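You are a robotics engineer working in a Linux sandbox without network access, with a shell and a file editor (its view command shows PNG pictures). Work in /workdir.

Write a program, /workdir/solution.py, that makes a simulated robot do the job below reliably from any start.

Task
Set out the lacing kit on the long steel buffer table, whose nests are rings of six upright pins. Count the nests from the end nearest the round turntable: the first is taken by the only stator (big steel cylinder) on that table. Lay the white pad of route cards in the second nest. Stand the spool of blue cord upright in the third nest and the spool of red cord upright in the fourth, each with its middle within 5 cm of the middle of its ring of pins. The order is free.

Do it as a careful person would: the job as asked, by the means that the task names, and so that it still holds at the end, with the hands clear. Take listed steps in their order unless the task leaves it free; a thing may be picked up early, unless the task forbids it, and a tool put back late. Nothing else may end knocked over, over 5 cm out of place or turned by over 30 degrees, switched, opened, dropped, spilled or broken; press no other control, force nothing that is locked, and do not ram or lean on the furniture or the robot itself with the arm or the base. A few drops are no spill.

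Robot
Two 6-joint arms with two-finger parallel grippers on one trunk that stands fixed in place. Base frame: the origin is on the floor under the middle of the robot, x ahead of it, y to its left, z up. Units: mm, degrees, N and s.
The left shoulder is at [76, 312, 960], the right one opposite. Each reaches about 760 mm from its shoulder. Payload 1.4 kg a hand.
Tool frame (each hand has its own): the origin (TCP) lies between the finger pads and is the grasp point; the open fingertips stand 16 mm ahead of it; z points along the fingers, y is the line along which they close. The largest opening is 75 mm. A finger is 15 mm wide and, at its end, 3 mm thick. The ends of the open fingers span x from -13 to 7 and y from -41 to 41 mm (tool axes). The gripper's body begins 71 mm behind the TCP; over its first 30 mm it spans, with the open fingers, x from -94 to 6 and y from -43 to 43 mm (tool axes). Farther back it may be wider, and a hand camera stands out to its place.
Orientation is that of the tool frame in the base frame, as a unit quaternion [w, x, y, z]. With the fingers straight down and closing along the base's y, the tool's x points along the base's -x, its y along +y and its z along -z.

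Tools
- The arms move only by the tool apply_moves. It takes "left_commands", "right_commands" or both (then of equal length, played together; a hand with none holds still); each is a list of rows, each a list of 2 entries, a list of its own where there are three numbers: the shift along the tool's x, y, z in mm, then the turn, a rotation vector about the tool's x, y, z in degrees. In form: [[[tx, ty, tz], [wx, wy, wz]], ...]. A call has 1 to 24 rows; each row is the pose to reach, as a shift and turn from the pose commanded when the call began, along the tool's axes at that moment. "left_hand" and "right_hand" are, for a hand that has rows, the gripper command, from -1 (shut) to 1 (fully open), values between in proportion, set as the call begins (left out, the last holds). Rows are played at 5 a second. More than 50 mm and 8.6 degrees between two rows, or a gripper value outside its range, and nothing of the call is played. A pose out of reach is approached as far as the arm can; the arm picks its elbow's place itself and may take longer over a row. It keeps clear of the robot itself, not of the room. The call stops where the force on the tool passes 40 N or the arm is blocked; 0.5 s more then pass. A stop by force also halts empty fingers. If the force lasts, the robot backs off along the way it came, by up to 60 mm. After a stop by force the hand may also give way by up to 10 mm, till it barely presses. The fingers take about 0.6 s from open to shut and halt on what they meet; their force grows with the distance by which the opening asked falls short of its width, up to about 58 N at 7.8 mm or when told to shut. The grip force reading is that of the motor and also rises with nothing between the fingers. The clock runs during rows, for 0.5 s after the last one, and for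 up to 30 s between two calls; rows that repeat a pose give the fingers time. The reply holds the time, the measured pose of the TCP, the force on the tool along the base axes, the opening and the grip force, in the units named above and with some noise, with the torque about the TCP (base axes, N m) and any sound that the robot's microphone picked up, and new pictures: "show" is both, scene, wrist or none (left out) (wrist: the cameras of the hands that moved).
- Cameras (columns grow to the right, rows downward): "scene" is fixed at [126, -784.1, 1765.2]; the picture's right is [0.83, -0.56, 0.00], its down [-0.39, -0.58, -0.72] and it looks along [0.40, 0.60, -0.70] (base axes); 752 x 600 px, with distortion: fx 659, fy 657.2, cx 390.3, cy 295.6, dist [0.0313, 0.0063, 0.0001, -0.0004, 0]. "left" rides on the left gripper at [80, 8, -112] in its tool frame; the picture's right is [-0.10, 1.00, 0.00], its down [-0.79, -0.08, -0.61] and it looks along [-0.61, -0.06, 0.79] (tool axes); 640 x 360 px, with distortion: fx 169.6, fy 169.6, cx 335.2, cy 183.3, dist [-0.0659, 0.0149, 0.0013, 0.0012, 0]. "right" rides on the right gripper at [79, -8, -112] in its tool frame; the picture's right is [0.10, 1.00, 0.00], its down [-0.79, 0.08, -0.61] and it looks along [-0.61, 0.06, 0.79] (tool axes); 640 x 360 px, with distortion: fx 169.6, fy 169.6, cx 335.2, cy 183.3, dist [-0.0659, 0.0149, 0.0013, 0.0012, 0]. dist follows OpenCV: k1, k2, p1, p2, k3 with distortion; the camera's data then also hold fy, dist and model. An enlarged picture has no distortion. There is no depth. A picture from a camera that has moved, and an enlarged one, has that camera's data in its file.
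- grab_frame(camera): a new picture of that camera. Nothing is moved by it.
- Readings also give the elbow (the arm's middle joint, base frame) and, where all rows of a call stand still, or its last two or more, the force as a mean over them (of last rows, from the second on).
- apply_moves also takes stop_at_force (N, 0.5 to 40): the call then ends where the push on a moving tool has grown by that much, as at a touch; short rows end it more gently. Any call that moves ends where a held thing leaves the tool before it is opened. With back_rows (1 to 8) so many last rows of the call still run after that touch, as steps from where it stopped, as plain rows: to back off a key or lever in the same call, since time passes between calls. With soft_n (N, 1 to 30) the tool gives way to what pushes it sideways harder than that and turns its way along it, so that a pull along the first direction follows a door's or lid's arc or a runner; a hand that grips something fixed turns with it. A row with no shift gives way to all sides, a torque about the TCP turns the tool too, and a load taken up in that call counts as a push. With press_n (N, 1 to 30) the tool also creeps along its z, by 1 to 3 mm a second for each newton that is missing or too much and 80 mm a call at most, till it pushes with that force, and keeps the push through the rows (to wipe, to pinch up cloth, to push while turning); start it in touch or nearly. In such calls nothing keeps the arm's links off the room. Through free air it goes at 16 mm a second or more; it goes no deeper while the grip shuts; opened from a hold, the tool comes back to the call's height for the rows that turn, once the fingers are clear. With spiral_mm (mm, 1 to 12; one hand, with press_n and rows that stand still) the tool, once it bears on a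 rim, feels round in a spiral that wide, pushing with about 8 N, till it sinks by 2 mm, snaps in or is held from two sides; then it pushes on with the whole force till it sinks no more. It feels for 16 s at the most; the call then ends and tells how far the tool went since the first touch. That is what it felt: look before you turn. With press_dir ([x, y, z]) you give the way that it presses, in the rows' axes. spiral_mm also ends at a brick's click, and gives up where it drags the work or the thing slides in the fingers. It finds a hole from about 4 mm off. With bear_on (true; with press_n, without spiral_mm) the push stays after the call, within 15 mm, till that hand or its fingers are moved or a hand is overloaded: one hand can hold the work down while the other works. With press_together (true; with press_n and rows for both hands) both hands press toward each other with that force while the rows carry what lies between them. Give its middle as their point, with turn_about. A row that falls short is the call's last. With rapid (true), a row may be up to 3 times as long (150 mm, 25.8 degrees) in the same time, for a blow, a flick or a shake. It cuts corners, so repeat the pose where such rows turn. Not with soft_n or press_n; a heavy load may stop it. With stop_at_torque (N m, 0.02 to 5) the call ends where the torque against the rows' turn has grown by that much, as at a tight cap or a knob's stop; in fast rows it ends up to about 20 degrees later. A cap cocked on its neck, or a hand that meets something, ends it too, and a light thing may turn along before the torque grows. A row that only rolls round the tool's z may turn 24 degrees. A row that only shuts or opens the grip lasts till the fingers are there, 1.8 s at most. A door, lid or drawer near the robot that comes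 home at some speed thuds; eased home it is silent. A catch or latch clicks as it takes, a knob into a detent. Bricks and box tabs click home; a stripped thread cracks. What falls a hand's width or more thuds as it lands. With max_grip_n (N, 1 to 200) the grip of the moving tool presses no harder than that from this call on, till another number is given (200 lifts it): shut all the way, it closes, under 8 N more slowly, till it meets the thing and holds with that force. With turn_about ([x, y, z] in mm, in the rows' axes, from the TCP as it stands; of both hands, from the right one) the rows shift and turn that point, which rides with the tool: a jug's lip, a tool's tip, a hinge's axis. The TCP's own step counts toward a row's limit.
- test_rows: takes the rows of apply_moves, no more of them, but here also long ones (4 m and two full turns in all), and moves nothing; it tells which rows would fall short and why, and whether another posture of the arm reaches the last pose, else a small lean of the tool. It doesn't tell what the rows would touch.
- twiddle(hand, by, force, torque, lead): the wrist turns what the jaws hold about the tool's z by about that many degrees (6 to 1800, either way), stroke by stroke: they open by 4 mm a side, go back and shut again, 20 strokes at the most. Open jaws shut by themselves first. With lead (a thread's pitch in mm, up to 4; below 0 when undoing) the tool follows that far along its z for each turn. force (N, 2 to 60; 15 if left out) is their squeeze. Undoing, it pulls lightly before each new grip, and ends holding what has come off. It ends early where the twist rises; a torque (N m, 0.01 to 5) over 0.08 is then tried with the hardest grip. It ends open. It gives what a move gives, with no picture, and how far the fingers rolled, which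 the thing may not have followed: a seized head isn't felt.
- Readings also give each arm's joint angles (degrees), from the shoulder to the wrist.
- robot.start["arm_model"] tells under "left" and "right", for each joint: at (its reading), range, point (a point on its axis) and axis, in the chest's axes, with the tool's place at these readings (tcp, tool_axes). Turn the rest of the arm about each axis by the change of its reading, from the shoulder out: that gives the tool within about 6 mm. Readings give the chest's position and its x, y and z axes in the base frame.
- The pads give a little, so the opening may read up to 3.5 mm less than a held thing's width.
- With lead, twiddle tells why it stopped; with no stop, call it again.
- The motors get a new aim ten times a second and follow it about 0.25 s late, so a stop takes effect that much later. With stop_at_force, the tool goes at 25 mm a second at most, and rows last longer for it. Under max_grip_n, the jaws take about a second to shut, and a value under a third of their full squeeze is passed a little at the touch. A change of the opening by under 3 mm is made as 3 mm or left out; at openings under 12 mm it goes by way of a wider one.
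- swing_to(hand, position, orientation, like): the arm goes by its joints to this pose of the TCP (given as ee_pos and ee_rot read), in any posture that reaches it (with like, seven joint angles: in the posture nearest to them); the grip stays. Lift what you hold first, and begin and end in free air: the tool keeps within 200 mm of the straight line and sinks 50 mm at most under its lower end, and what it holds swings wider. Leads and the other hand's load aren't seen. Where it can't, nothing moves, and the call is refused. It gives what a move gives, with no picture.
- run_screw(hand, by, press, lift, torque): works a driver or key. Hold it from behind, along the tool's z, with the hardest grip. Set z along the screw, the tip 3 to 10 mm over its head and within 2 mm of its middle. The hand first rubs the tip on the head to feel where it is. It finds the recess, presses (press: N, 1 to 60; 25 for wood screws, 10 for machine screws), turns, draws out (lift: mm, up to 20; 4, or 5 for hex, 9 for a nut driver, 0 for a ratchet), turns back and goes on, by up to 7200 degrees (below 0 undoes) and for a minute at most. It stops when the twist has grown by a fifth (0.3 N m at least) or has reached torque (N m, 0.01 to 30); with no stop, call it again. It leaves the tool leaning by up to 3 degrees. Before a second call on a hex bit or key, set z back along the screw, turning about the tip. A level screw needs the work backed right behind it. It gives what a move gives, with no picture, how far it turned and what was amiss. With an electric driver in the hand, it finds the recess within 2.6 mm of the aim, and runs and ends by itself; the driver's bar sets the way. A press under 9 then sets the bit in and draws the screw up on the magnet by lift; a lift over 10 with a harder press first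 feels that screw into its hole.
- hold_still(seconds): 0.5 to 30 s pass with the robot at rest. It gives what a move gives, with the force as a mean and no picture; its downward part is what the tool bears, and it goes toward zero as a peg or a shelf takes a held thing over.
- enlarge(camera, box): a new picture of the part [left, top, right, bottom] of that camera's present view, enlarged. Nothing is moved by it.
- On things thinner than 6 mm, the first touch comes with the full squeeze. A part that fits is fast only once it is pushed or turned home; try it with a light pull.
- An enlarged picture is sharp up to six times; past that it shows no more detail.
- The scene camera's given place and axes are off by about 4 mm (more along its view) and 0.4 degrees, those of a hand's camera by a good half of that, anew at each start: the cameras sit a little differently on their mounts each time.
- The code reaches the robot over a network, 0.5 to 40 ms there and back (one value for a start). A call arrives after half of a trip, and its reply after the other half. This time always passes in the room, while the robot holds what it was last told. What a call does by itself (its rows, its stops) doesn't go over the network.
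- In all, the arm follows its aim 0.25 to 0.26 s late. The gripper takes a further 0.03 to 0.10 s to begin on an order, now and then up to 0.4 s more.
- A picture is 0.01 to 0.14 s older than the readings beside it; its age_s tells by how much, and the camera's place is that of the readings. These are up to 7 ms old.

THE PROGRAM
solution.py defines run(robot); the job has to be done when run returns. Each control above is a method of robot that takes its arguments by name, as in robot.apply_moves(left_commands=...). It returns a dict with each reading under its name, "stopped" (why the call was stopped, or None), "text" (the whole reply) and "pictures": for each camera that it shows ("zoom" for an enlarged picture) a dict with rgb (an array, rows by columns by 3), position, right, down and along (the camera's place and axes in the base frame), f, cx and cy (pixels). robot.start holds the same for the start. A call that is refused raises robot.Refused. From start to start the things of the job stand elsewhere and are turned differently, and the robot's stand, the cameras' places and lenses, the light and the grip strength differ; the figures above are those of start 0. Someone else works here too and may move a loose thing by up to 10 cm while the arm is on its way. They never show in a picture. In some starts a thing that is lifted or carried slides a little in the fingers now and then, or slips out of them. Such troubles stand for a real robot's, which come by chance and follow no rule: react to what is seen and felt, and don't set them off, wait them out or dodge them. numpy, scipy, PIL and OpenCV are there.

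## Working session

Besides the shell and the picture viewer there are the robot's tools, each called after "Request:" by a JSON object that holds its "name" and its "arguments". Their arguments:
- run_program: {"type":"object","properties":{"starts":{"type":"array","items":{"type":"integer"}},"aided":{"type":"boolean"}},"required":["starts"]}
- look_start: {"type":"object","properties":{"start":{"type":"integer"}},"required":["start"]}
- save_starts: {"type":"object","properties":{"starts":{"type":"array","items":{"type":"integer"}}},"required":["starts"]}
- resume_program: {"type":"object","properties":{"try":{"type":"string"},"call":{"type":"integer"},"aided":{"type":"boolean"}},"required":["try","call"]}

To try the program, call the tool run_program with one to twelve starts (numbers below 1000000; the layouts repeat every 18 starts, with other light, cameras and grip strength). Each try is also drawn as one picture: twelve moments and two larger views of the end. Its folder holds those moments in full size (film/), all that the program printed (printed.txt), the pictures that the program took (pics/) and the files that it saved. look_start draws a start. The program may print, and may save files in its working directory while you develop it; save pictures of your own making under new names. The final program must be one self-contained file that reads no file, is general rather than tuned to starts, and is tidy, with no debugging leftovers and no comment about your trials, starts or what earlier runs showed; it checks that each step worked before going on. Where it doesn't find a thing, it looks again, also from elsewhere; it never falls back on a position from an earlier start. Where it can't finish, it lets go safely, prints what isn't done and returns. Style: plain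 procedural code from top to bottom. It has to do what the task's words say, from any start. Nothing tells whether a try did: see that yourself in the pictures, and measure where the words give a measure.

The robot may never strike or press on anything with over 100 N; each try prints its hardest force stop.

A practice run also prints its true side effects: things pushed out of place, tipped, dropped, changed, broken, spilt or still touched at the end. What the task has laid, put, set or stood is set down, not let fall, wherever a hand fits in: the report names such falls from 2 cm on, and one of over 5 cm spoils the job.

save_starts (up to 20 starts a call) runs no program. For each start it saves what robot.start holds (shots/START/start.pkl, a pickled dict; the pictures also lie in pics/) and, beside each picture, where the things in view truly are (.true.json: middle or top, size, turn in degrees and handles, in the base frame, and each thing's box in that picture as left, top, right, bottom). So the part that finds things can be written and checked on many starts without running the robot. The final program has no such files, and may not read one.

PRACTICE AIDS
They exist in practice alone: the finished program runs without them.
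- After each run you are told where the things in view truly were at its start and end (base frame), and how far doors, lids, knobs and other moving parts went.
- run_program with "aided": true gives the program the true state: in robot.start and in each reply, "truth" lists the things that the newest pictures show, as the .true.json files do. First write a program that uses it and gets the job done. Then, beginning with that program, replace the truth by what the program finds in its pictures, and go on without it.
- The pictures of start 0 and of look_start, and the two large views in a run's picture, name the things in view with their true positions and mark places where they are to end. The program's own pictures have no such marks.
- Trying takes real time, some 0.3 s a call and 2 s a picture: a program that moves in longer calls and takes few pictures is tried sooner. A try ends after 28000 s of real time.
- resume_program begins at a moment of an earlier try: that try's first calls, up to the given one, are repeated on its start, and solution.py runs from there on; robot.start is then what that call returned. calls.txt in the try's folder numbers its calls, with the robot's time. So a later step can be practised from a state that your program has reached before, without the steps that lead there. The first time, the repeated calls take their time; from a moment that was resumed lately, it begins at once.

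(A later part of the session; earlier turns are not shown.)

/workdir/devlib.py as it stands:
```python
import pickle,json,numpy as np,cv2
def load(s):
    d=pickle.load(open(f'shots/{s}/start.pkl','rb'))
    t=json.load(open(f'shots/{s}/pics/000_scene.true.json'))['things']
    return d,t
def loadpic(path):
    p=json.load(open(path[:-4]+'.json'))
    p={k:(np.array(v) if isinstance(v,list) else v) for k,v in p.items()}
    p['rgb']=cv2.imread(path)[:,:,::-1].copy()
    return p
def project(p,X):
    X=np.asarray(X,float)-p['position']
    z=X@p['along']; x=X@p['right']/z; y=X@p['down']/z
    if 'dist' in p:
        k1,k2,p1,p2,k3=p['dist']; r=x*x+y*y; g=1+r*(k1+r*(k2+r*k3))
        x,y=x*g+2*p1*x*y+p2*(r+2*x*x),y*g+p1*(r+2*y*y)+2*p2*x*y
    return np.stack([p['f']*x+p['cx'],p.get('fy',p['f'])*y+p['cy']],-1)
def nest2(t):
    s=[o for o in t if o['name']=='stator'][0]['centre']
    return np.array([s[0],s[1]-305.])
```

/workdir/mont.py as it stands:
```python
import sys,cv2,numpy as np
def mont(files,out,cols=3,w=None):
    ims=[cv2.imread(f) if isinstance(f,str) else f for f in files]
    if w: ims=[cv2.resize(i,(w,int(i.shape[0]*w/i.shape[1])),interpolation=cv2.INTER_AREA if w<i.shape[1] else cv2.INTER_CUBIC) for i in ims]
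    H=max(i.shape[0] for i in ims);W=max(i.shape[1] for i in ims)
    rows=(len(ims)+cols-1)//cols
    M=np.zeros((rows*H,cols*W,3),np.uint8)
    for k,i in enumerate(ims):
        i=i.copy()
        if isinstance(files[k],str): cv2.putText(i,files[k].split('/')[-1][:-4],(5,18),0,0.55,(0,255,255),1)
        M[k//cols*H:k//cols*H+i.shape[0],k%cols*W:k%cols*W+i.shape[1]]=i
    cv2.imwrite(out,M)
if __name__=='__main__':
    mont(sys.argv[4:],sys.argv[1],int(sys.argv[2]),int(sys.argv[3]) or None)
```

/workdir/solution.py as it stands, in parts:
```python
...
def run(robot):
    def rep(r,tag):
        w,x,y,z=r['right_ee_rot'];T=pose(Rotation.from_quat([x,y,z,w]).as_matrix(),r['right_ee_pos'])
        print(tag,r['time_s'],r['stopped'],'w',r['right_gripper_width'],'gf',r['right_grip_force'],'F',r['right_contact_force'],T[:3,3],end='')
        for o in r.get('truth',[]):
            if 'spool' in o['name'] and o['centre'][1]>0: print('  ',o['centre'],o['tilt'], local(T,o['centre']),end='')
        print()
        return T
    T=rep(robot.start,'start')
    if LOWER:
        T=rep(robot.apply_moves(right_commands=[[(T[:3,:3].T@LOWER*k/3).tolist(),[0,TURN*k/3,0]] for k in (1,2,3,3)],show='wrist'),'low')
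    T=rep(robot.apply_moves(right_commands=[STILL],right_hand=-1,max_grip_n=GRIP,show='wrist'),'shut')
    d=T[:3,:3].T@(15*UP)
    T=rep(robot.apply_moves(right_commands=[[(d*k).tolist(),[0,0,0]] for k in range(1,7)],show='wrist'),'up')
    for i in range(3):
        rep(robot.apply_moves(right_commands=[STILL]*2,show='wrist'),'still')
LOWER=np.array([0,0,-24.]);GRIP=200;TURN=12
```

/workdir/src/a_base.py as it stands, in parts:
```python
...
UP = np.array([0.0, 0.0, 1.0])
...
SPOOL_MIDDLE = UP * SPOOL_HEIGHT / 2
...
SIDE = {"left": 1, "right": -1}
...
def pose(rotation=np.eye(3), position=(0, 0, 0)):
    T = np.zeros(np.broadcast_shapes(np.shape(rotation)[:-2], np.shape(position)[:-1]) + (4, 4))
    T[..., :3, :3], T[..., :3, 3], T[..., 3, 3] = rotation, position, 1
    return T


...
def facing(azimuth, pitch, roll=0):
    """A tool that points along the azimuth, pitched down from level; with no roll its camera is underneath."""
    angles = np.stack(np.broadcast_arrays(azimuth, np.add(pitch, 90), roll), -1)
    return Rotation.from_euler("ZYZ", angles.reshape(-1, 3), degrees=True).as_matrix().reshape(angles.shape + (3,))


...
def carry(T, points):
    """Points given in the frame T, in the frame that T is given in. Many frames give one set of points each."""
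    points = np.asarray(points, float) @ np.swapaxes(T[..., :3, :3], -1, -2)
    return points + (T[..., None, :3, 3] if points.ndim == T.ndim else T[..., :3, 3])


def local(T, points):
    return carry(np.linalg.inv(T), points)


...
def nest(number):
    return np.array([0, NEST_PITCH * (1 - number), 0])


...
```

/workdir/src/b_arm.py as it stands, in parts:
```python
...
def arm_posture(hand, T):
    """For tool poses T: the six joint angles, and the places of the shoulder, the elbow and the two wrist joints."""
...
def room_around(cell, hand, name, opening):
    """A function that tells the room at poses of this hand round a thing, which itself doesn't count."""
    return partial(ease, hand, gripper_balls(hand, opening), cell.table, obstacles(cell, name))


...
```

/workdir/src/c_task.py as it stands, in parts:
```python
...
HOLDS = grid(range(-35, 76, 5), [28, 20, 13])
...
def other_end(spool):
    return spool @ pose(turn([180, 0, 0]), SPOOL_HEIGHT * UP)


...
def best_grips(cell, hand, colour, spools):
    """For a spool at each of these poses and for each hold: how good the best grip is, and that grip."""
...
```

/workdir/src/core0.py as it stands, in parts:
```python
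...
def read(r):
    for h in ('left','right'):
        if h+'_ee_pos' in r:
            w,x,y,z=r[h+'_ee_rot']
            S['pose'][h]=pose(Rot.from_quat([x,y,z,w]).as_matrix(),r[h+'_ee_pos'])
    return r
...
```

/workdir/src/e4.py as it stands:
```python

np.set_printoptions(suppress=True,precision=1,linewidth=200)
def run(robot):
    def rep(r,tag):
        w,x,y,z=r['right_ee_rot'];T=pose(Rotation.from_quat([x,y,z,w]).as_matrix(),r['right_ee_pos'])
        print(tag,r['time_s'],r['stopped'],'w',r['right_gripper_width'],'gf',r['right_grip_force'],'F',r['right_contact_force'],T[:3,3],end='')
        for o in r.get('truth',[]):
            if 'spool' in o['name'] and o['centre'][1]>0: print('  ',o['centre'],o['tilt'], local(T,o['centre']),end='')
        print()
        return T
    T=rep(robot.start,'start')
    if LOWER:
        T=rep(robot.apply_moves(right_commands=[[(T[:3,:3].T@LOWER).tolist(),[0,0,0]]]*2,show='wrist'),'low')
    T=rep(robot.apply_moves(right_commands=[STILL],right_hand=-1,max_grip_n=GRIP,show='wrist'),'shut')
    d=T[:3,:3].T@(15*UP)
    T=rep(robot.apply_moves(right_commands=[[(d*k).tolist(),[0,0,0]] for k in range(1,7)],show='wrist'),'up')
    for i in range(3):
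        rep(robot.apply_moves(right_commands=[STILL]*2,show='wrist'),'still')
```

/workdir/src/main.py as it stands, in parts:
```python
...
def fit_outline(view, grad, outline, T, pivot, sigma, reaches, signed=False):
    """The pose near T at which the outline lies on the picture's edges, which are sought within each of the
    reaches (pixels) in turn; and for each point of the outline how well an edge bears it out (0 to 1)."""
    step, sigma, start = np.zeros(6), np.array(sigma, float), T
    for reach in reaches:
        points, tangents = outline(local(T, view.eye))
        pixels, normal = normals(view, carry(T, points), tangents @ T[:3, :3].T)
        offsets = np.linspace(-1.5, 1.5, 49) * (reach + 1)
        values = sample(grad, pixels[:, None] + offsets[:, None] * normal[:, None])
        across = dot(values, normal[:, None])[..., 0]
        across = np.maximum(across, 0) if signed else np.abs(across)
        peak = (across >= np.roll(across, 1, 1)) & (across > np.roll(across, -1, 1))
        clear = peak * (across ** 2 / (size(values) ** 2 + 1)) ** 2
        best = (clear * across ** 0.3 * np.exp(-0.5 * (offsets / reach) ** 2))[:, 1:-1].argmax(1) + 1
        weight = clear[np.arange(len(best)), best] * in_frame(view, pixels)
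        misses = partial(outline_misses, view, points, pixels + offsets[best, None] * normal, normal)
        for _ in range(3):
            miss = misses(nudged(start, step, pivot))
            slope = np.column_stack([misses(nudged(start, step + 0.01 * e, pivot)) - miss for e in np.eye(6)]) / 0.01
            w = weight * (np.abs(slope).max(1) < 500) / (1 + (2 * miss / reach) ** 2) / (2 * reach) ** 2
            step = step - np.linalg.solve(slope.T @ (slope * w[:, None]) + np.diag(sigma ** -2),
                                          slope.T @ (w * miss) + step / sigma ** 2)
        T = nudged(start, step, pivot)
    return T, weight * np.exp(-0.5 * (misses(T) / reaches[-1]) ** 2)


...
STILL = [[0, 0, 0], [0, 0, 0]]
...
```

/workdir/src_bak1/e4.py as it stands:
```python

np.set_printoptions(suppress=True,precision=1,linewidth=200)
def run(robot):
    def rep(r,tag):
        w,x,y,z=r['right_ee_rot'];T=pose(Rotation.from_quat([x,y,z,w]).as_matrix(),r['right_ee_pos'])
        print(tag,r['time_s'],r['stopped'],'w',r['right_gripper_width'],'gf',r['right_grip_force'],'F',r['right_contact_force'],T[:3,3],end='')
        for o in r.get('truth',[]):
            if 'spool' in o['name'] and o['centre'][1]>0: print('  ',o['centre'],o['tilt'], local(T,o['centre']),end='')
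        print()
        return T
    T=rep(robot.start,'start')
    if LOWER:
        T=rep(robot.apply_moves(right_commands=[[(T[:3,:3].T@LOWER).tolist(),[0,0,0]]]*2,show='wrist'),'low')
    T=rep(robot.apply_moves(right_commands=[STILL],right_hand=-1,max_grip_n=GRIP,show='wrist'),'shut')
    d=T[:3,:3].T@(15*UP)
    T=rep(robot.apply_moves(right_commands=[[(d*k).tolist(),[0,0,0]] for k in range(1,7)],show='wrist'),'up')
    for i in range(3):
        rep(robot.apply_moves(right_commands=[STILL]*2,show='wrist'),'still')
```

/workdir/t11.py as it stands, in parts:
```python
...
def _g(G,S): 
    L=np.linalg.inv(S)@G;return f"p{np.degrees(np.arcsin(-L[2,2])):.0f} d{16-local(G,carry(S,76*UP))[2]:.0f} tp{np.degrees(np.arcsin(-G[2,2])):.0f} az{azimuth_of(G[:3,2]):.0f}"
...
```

View /workdir/pics/m.png

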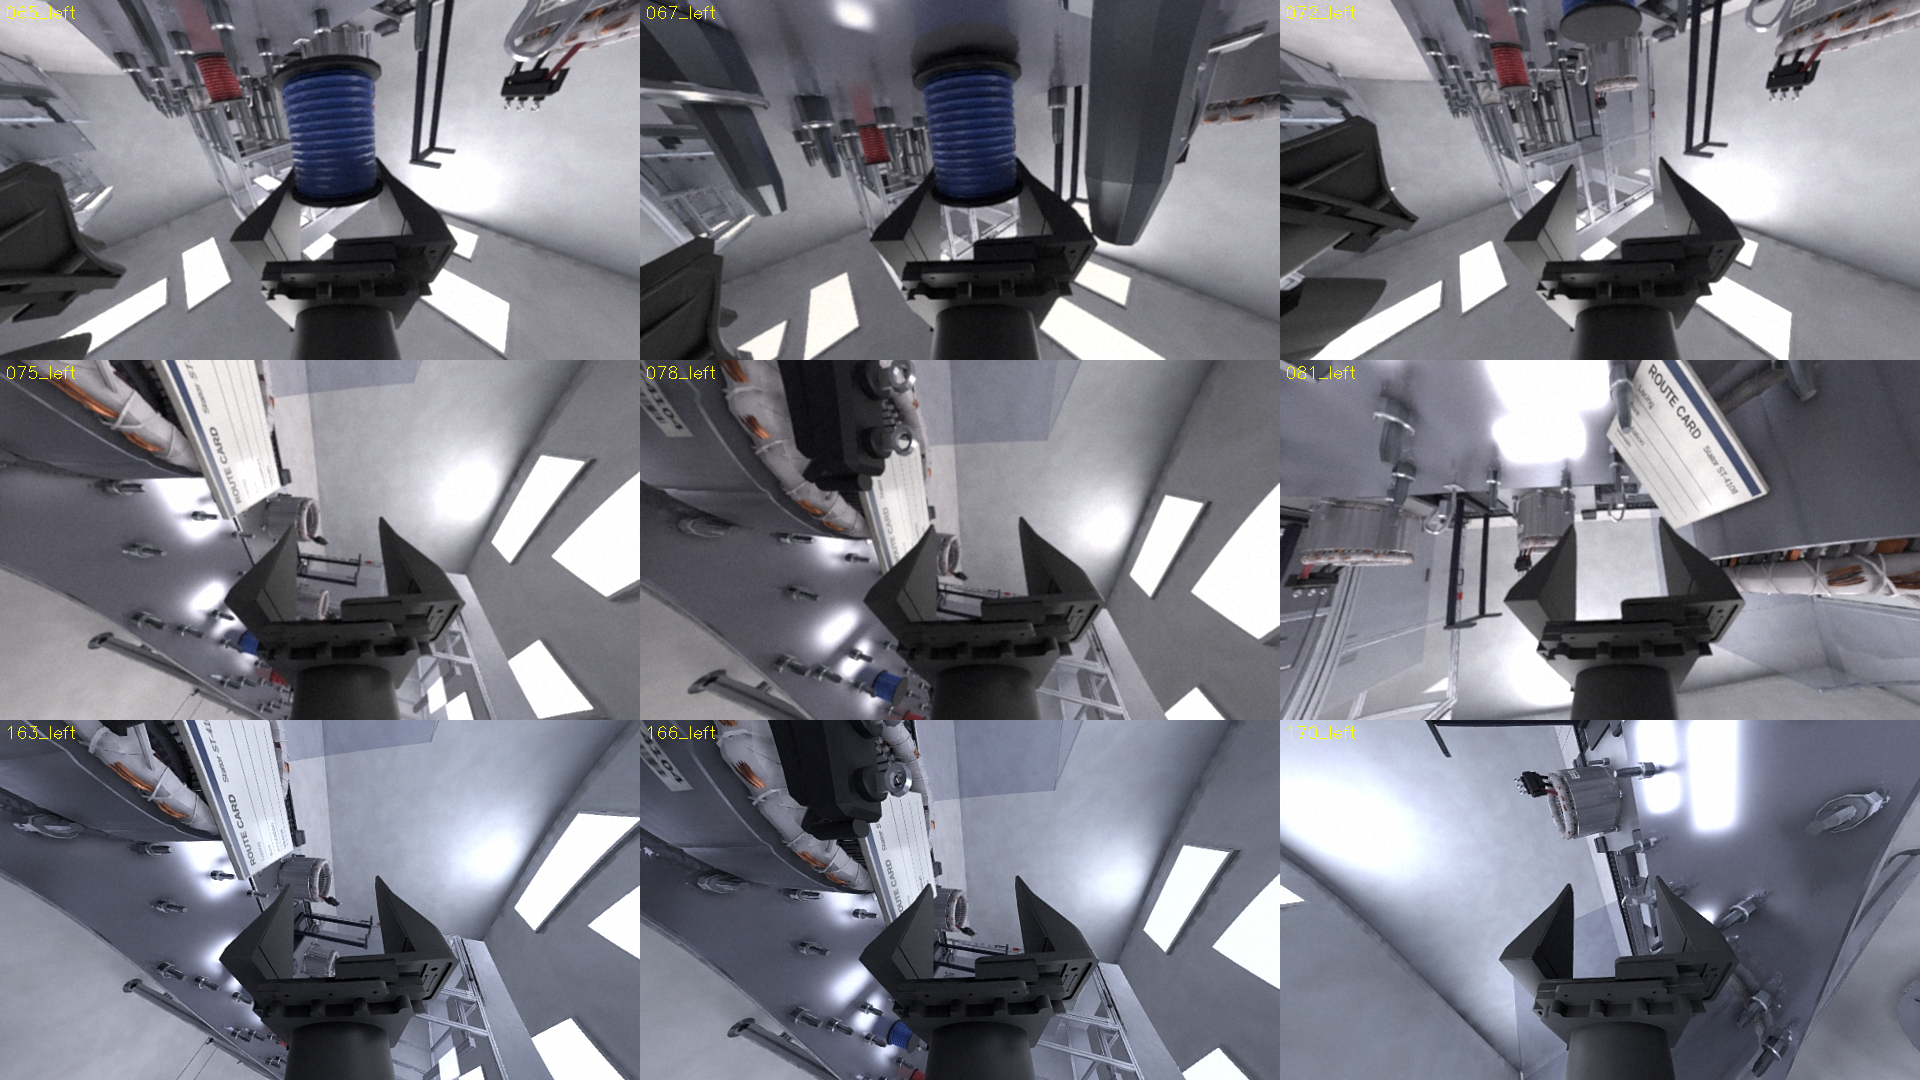

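Request:
{"name": "resume_program", "arguments": {"try": "009_start5", "call": 36, "aided": true}}

```text
start 5: the program crashed; ended at 55 s after 0 calls; force stops 0; side effects: none; picture: runs/014_start5/film.png
truly, at the start (base frame, mm): lacing cord spool middle [482.0, -224.0, 1039.0], turned -110.0 degrees; buffer table fourth nest top [532.0, -500.0, 1000.0], turned 90.0 degrees; lacing cord spool middle [480.0, 93.0, 1039.0], turned -116.0 degrees; buffer table third nest top [532.0, -195.0, 1000.0], turned 90.0 degrees; pad of route cards middle [530.0, 350.0, 1210.0], turned 90.0 degrees; buffer table second nest top [532.0, 110.0, 1000.0], turned 90.0 degrees; stator middle [532.0, 415.0, 1152.0], turned 78.0 degrees; lacing cord spool middle [532.0, -714.0, 1039.0], turned 90.0 degrees
truly, at the end (base frame, mm): lacing cord spool middle [537.0, -502.0, 1039.0], turned -156.0 degrees; lacing cord spool middle [480.0, 93.0, 1039.0], turned -116.0 degrees; buffer table third nest top [532.0, -195.0, 1000.0], turned 90.0 degrees; pad of route cards middle [530.0, 350.0, 1210.0], turned 90.0 degrees; buffer table second nest top [532.0, 110.0, 1000.0], turned 90.0 degrees; stator middle [532.0, 415.0, 1152.0], turned 78.0 degrees
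start 55.0 None w 75.1 gf 0.0 F [-8.8, -8.9, -4.6] [ 492.7   89.  1049.4]   [480.0, 93.0, 1039.0] 0 [14.9  7.4 -2.8]
Traceback (most recent call last):
  File "solution.py", line 1217, in run
    if LOWER:
       ^^^^^
ValueError: The truth value of an array with more than one element is ambiguous. Use a.any() or a.all()
```

```bash
cd /workdir; sed -i 's/    if LOWER:/    if LOWER is not None:/' solution.py
```

```text
(no output)
```

Request:
{"name": "resume_program", "arguments": {"try": "009_start5", "call": 36, "aided": true}}

```text
start 5: the program ran to its end; ended at 62 s after 6 calls; force stops 0; side effects: spool is still touched; picture: runs/015_start5/film.png
truly, at the start (base frame, mm): lacing cord spool middle [482.0, -224.0, 1039.0], turned -110.0 degrees; buffer table fourth nest top [532.0, -500.0, 1000.0], turned 90.0 degrees; lacing cord spool middle [480.0, 93.0, 1039.0], turned -116.0 degrees; buffer table third nest top [532.0, -195.0, 1000.0], turned 90.0 degrees; pad of route cards middle [530.0, 350.0, 1210.0], turned 90.0 degrees; buffer table second nest top [532.0, 110.0, 1000.0], turned 90.0 degrees; stator middle [532.0, 415.0, 1152.0], turned 78.0 degrees; lacing cord spool middle [532.0, -714.0, 1039.0], turned 90.0 degrees
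truly, at the end (base frame, mm): lacing cord spool middle [537.0, -502.0, 1039.0], turned -156.0 degrees; lacing cord spool middle [478.0, 91.0, 1049.0], turned -116.0 degrees; buffer table third nest top [532.0, -195.0, 1000.0], turned 90.0 degrees; pad of route cards middle [530.0, 350.0, 1210.0], turned 90.0 degrees; buffer table second nest top [532.0, 110.0, 1000.0], turned 90.0 degrees; stator middle [532.0, 415.0, 1152.0], turned 78.0 degrees
start 55.0 None w 75.1 gf 0.0 F [-8.8, -8.9, -4.6] [ 492.7   89.  1049.4]   [480.0, 93.0, 1039.0] 0 [14.9  7.4 -2.8]
low 56.3 None w 75.1 gf 0.0 F [0.4, 0.0, -0.1] [ 496.7   90.6 1029.3]   [480.0, 93.0, 1039.0] 0 [  3.8   8.7 -17. ]
shut 57.8 None w 64.4 gf 51.2 F [-3.4, -3.2, 0.3] [ 496.6   90.6 1029.1]   [480.0, 93.0, 1039.0] 0 [  3.6   8.7 -17. ]
up 58.7 None w 64.4 gf 50.8 F [-1.0, -0.6, -0.4] [ 493.8   88.  1038.7]   [478.0, 91.0, 1049.0] 2 [  3.1   8.9 -16.6]
still 59.6 None w 64.4 gf 51.2 F [-0.6, -0.4, -1.3] [ 493.8   88.  1038.7]   [478.0, 91.0, 1049.0] 2 [  3.1   8.9 -16.6]
still 60.6 None w 64.4 gf 51.1 F [-1.0, -0.2, -1.1] [ 493.8   88.  1038.7]   [478.0, 91.0, 1049.0] 2 [  3.1   8.9 -16.6]
still 61.5 None w 64.4 gf 51.2 F [-1.6, -0.9, -0.7] [ 493.8   88.  1038.6]   [478.0, 91.0, 1049.0] 2 [  3.    8.9 -16.7]
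```

```bash
cd /workdir; (cat src/main.py src/e4.py; echo "LOWER=None;GRIP=5") > solution.py; python mont.py pics/m.png 3 600 runs/013_start2/film/0[6-9]*.png runs/013_start14/film/0[5-6]*.png; ls runs/013_start2/film runs/013_start14/film;  tail -12 runs/013_start2/calls.txt | head -3
```

```text
runs/013_start14/film:
00_0s.png
01_2s.png
02_3s.png
03_3s.png
04_10s.png
05_16s.png
06_16s.png
07_21s.png
08_28s.png
09_29s.png
10_61s.png
11_61s.png

runs/013_start2/film:
00_0s.png
01_2s.png
02_3s.png
03_3s.png
04_10s.png
05_16s.png
06_27s.png
07_31s.png
08_37s.png
09_47s.png
10_52s.png
11_52s.png
15 26.9 s apply_moves
16 30.2 s apply_moves
17 31.3 s apply_moves
```

Request:
{"name": "resume_program", "arguments": {"try": "009_start5", "call": 36, "aided": true}}

```text
start 5: the program ran to its end; ended at 61 s after 5 calls; force stops 0; side effects: spool is still touched; picture: runs/016_start5/film.png
truly, at the start (base frame, mm): lacing cord spool middle [482.0, -224.0, 1039.0], turned -110.0 degrees; buffer table fourth nest top [532.0, -500.0, 1000.0], turned 90.0 degrees; lacing cord spool middle [480.0, 93.0, 1039.0], turned -116.0 degrees; buffer table third nest top [532.0, -195.0, 1000.0], turned 90.0 degrees; pad of route cards middle [530.0, 350.0, 1210.0], turned 90.0 degrees; buffer table second nest top [532.0, 110.0, 1000.0], turned 90.0 degrees; stator middle [532.0, 415.0, 1152.0], turned 78.0 degrees; lacing cord spool middle [532.0, -714.0, 1039.0], turned 90.0 degrees
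truly, at the end (base frame, mm): lacing cord spool middle [537.0, -502.0, 1039.0], turned -156.0 degrees; lacing cord spool middle [481.0, 93.0, 1108.0], turned -116.0 degrees; buffer table third nest top [532.0, -195.0, 1000.0], turned 90.0 degrees; pad of route cards middle [530.0, 350.0, 1210.0], turned 90.0 degrees; buffer table second nest top [532.0, 110.0, 1000.0], turned 90.0 degrees; stator middle [532.0, 415.0, 1152.0], turned 78.0 degrees
start 55.0 None w 75.1 gf 0.0 F [-8.8, -8.9, -4.6] [ 492.7   89.  1049.4]   [480.0, 93.0, 1039.0] 0 [14.9  7.4 -2.8]
shut 56.3 None w 67.3 gf 8.1 F [-4.4, -3.2, 0.6] [ 493.5   89.2 1048.9]   [480.0, 93.0, 1039.0] 0 [15.   7.5 -3.7]
up 58.1 None w 67.3 gf 7.3 F [0.2, 0.3, 0.4] [ 494.    89.4 1118.1]   [481.0, 93.0, 1108.0] 1 [14.9  7.2 -3.1]
still 59.0 None w 67.3 gf 7.8 F [-0.1, 0.6, -0.1] [ 494.    89.4 1118. ]   [481.0, 93.0, 1108.0] 1 [14.8  7.2 -3.2]
still 60.0 None w 67.3 gf 8.0 F [0.4, 0.1, -1.5] [ 494.    89.4 1117.9]   [481.0, 93.0, 1108.0] 1 [14.8  7.2 -3.2]
still 60.9 None w 67.3 gf 7.4 F [-0.9, 0.6, -1.4] [ 494.    89.4 1117.8]   [481.0, 93.0, 1108.0] 1 [14.7  7.2 -3.3]
```

```bash
cd /workdir; python - <<'E'
s=open('src/e4.py').read()
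s=s.replace("[0,0,0]]]*2,show='wrist'),'low')","[0,TURN*k/3,0]] for k in (1,2,3,3)],show='wrist'),'low')").replace("(T[:3,:3].T@LOWER)","(T[:3,:3].T@LOWER*k/3)").replace("if LOWER:","if LOWER is not None:")
s=s.replace("[[(d*k).tolist(),[0,0,0]] for k in range(1,7)]","[[(d*k).tolist(),[0,-1.5*k,0]] for k in range(1,7)]")
s=s.replace("range(3):\n        rep(robot.apply_moves(right_commands=[STILL]*2,show='wrist'),'still')","range(1):\n        rep(robot.apply_moves(right_commands=[[[0,10*k,0],[0,0,0]] for k in (-1,-2,-3,-4,-3,-2,-1,0)*3],show='wrist'),'carry')")
open('src/e4.py','w').write(s)
E
(cat src/main.py src/e4.py; echo "LOWER=np.array([-6,-2,5.]);GRIP=200;TURN=0") > solution.py
```

```text
(no output)
```

Request:
{"name": "resume_program", "arguments": {"try": "009_start5", "call": 36, "aided": true}}

```text
start 5: the program ran to its end; ended at 65 s after 4 calls; force stops 0; side effects: spool is still touched; picture: runs/017_start5/film.png
truly, at the start (base frame, mm): lacing cord spool middle [482.0, -224.0, 1039.0], turned -110.0 degrees; buffer table fourth nest top [532.0, -500.0, 1000.0], turned 90.0 degrees; lacing cord spool middle [480.0, 93.0, 1039.0], turned -116.0 degrees; buffer table third nest top [532.0, -195.0, 1000.0], turned 90.0 degrees; pad of route cards middle [530.0, 350.0, 1210.0], turned 90.0 degrees; buffer table second nest top [532.0, 110.0, 1000.0], turned 90.0 degrees; stator middle [532.0, 415.0, 1152.0], turned 78.0 degrees; lacing cord spool middle [532.0, -714.0, 1039.0], turned 90.0 degrees
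truly, at the end (base frame, mm): lacing cord spool middle [537.0, -502.0, 1039.0], turned -156.0 degrees; lacing cord spool middle [476.0, 87.0, 1120.0], turned -115.0 degrees; buffer table third nest top [532.0, -195.0, 1000.0], turned 90.0 degrees; pad of route cards middle [530.0, 350.0, 1210.0], turned 90.0 degrees; buffer table second nest top [532.0, 110.0, 1000.0], turned 90.0 degrees; stator middle [532.0, 415.0, 1152.0], turned 78.0 degrees
start 55.0 None w 75.1 gf 0.0 F [-8.8, -8.9, -4.6] [ 492.7   89.  1049.4]   [480.0, 93.0, 1039.0] 0 [14.9  7.4 -2.8]
low 56.3 None w 75.1 gf 0.0 F [3.8, 3.1, 0.8] [ 492.    89.7 1049.9]   [480.0, 93.0, 1039.0] 0 [15.1  6.5 -2.2]
shut 57.8 None w 67.0 gf 50.8 F [2.8, 1.9, 1.4] [ 491.9   89.9 1049.9]   [480.0, 93.0, 1039.0] 0 [15.   6.2 -2.2]
up 59.5 None w 67.0 gf 51.1 F [3.7, 4.2, 0.3] [ 490.7   88.5 1123.9]   [481.0, 91.0, 1112.0] 6 [14.6  5.1 -1.8]
carry 64.8 None w 67.0 gf 49.7 F [-7.9, -10.7, -11.1] [ 487.2   86.3 1130.9]   [476.0, 87.0, 1120.0] 8 [14.5  4.  -4.2]
```

```bash
cd /workdir; (cat src/main.py src/e4.py; echo "LOWER=None;GRIP=5;TURN=0") > solution.py
```

```text
(no output)
```

Request:
{"name": "resume_program", "arguments": {"try": "009_start5", "call": 36, "aided": true}}

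```text
start 5: the program ran to its end; ended at 63 s after 3 calls; force stops 0; side effects: spool is still touched; picture: runs/018_start5/film.png
truly, at the start (base frame, mm): lacing cord spool middle [482.0, -224.0, 1039.0], turned -110.0 degrees; buffer table fourth nest top [532.0, -500.0, 1000.0], turned 90.0 degrees; lacing cord spool middle [480.0, 93.0, 1039.0], turned -116.0 degrees; buffer table third nest top [532.0, -195.0, 1000.0], turned 90.0 degrees; pad of route cards middle [530.0, 350.0, 1210.0], turned 90.0 degrees; buffer table second nest top [532.0, 110.0, 1000.0], turned 90.0 degrees; stator middle [532.0, 415.0, 1152.0], turned 78.0 degrees; lacing cord spool middle [532.0, -714.0, 1039.0], turned 90.0 degrees
truly, at the end (base frame, mm): lacing cord spool middle [537.0, -502.0, 1039.0], turned -156.0 degrees; lacing cord spool middle [483.0, 89.0, 1114.0], turned -116.0 degrees; buffer table third nest top [532.0, -195.0, 1000.0], turned 90.0 degrees; pad of route cards middle [530.0, 350.0, 1210.0], turned 90.0 degrees; buffer table second nest top [532.0, 110.0, 1000.0], turned 90.0 degrees; stator middle [532.0, 415.0, 1152.0], turned 78.0 degrees
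start 55.0 None w 75.1 gf 0.0 F [-8.8, -8.9, -4.6] [ 492.7   89.  1049.4]   [480.0, 93.0, 1039.0] 0 [14.9  7.4 -2.8]
shut 56.3 None w 67.3 gf 8.1 F [-4.4, -3.2, 0.6] [ 493.5   89.2 1048.9]   [480.0, 93.0, 1039.0] 0 [15.   7.5 -3.7]
up 58.1 None w 67.3 gf 7.3 F [-5.9, -8.1, -7.8] [ 495.2   90.8 1120.3]   [485.0, 92.0, 1110.0] 6 [13.5  4.1 -3.4]
carry 63.4 None w 67.3 gf 7.0 F [-5.8, -7.9, -7.0] [ 494.1   88.4 1127.3]   [483.0, 89.0, 1114.0] 10 [16.6  3.8 -3.2]
```

```bash
cd /workdir; sed -i 's/right_hand=-1,max_grip_n=GRIP/right_hand=2*ASK\/75-1,max_grip_n=GRIP/' src/e4.py; (cat src/main.py src/e4.py; echo "LOWER=None;GRIP=200;TURN=0;ASK=64.5") > solution.py
```

```text
(no output)
```

Request:
{"name": "resume_program", "arguments": {"try": "009_start5", "call": 36, "aided": true}}

```text
start 5: the program ran to its end; ended at 63 s after 3 calls; force stops 0; side effects: spool is still touched; picture: runs/019_start5/film.png
truly, at the start (base frame, mm): lacing cord spool middle [482.0, -224.0, 1039.0], turned -110.0 degrees; buffer table fourth nest top [532.0, -500.0, 1000.0], turned 90.0 degrees; lacing cord spool middle [480.0, 93.0, 1039.0], turned -116.0 degrees; buffer table third nest top [532.0, -195.0, 1000.0], turned 90.0 degrees; pad of route cards middle [530.0, 350.0, 1210.0], turned 90.0 degrees; buffer table second nest top [532.0, 110.0, 1000.0], turned 90.0 degrees; stator middle [532.0, 415.0, 1152.0], turned 78.0 degrees; lacing cord spool middle [532.0, -714.0, 1039.0], turned 90.0 degrees
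truly, at the end (base frame, mm): lacing cord spool middle [537.0, -502.0, 1039.0], turned -156.0 degrees; lacing cord spool middle [484.0, 90.0, 1116.0], turned -116.0 degrees; buffer table third nest top [532.0, -195.0, 1000.0], turned 90.0 degrees; pad of route cards middle [530.0, 350.0, 1210.0], turned 90.0 degrees; buffer table second nest top [532.0, 110.0, 1000.0], turned 90.0 degrees; stator middle [532.0, 415.0, 1152.0], turned 78.0 degrees
start 55.0 None w 75.1 gf 0.0 F [-8.8, -8.9, -4.6] [ 492.7   89.  1049.4]   [480.0, 93.0, 1039.0] 0 [14.9  7.4 -2.8]
shut 56.1 None w 67.3 gf 30.6 F [-2.2, -2.8, -0.5] [ 492.9   88.9 1049.7]   [480.0, 93.0, 1039.0] 0 [15.3  7.5 -2.7]
up 57.9 None w 67.3 gf 30.4 F [-2.4, -3.1, -5.1] [ 494.9   91.3 1121.9]   [485.0, 94.0, 1111.0] 7 [13.8  5.3 -2.5]
carry 63.2 None w 67.0 gf 28.3 F [-7.9, -9.8, -9.1] [ 494.5   88.5 1127.3]   [484.0, 90.0, 1116.0] 9 [14.5  4.5 -3.3]
```

```bash
cd /workdir; export OMP_NUM_THREADS=1; cat > t16.py <<'E'
exec(open('off.py').read())
from t11 import _plan,_g
d,a=pickle.load(open(glob.glob('runs/013_start14/state017*')[0],'rb'));cell=SimpleNamespace(**d)
S=cell.things['red'];print(local(cell.table,carry(S,SPOOL_MIDDLE))-nest(3))
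sp=np.array([S,other_end(S)])
for hand in SIDE:
    m,g=best_grips(cell,hand,'red',sp)
    for e in (0,1):
        for h in np.where(np.isfinite(m[e]))[0]: print(hand,e,HOLDS[h],m[e,h].round(1),_g(g[e,h],sp[e]),arm_posture(hand,g[e,h])[0])
# what limits
hand='right';room_at=room_around(cell,hand,'red',75)
for e in (0,1):
  for p in (-30,-15,0,15,30,45):
    az=np.arange(0,360,5);G=sp[e]@pose(facing(az,p),76*UP)@pose(position=[0.35*13,0,-3]);r=room_at(G);i=r.argmax()
    print(e,p,r.max().round(1),_g(G[i],sp[e]),arm_posture(hand,G[i])[0],G[i][2,1].round(2))
E
python t16.py
```

```text
[-78.3 -13.7  35. ]
0 -30 2.0 p-30 d13 tp59 az-61 [ 14.7  22.2  66.   83.1 -30.4  92.7] 0.17
0 -15 3.3 p-15 d13 tp72 az-45 [  7.8  21.7  65.1  82.  -14.2  85.4] 0.17
0 0 4.2 p-0 d13 tp80 az12 [ 1.  23.8 63.2 83.2  1.9 78.9] 0.17
0 15 3.3 p15 d13 tp72 az69 [-4.9 28.  60.5 86.5 17.3 72.2] 0.17
0 30 1.5 p30 d13 tp57 az78 [-10.2  29.6  64.7  84.7  33.2  63.7] 0.26
0 45 -1.9 p45 d13 tp42 az83 [-13.8  35.3  64.2  88.6  47.8  51.9] 0.34
1 -30 -2.5 p-30 d13 tp-9 az43 [  9.8   8.4 160.2 -88.8  32.5 -89.5] -0.98
1 -15 -2.5 p-15 d13 tp-10 az28 [ 20.7   7.8 161.3 -88.8   6.8 -91.5] -0.98
1 0 -2.3 p-0 d13 tp-10 az12 [ 30.9  10.3 157.9 -88.8 -18.3 -93.3] -0.98
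1 15 -1.4 p15 d13 tp-10 az-3 [ 38.1  15.1 150.6 -88.5 -40.3 -95.7] -0.98
1 30 -2.8 p30 d13 tp-9 az-18 [ 42.   21.4 140.6 -88.9 -59.  -99.6] -0.98
1 45 -5.2 p45 d13 tp42 az-59 [ 39.1  36.1  62.9  89.7 -47.8 -51. ] -0.34
```

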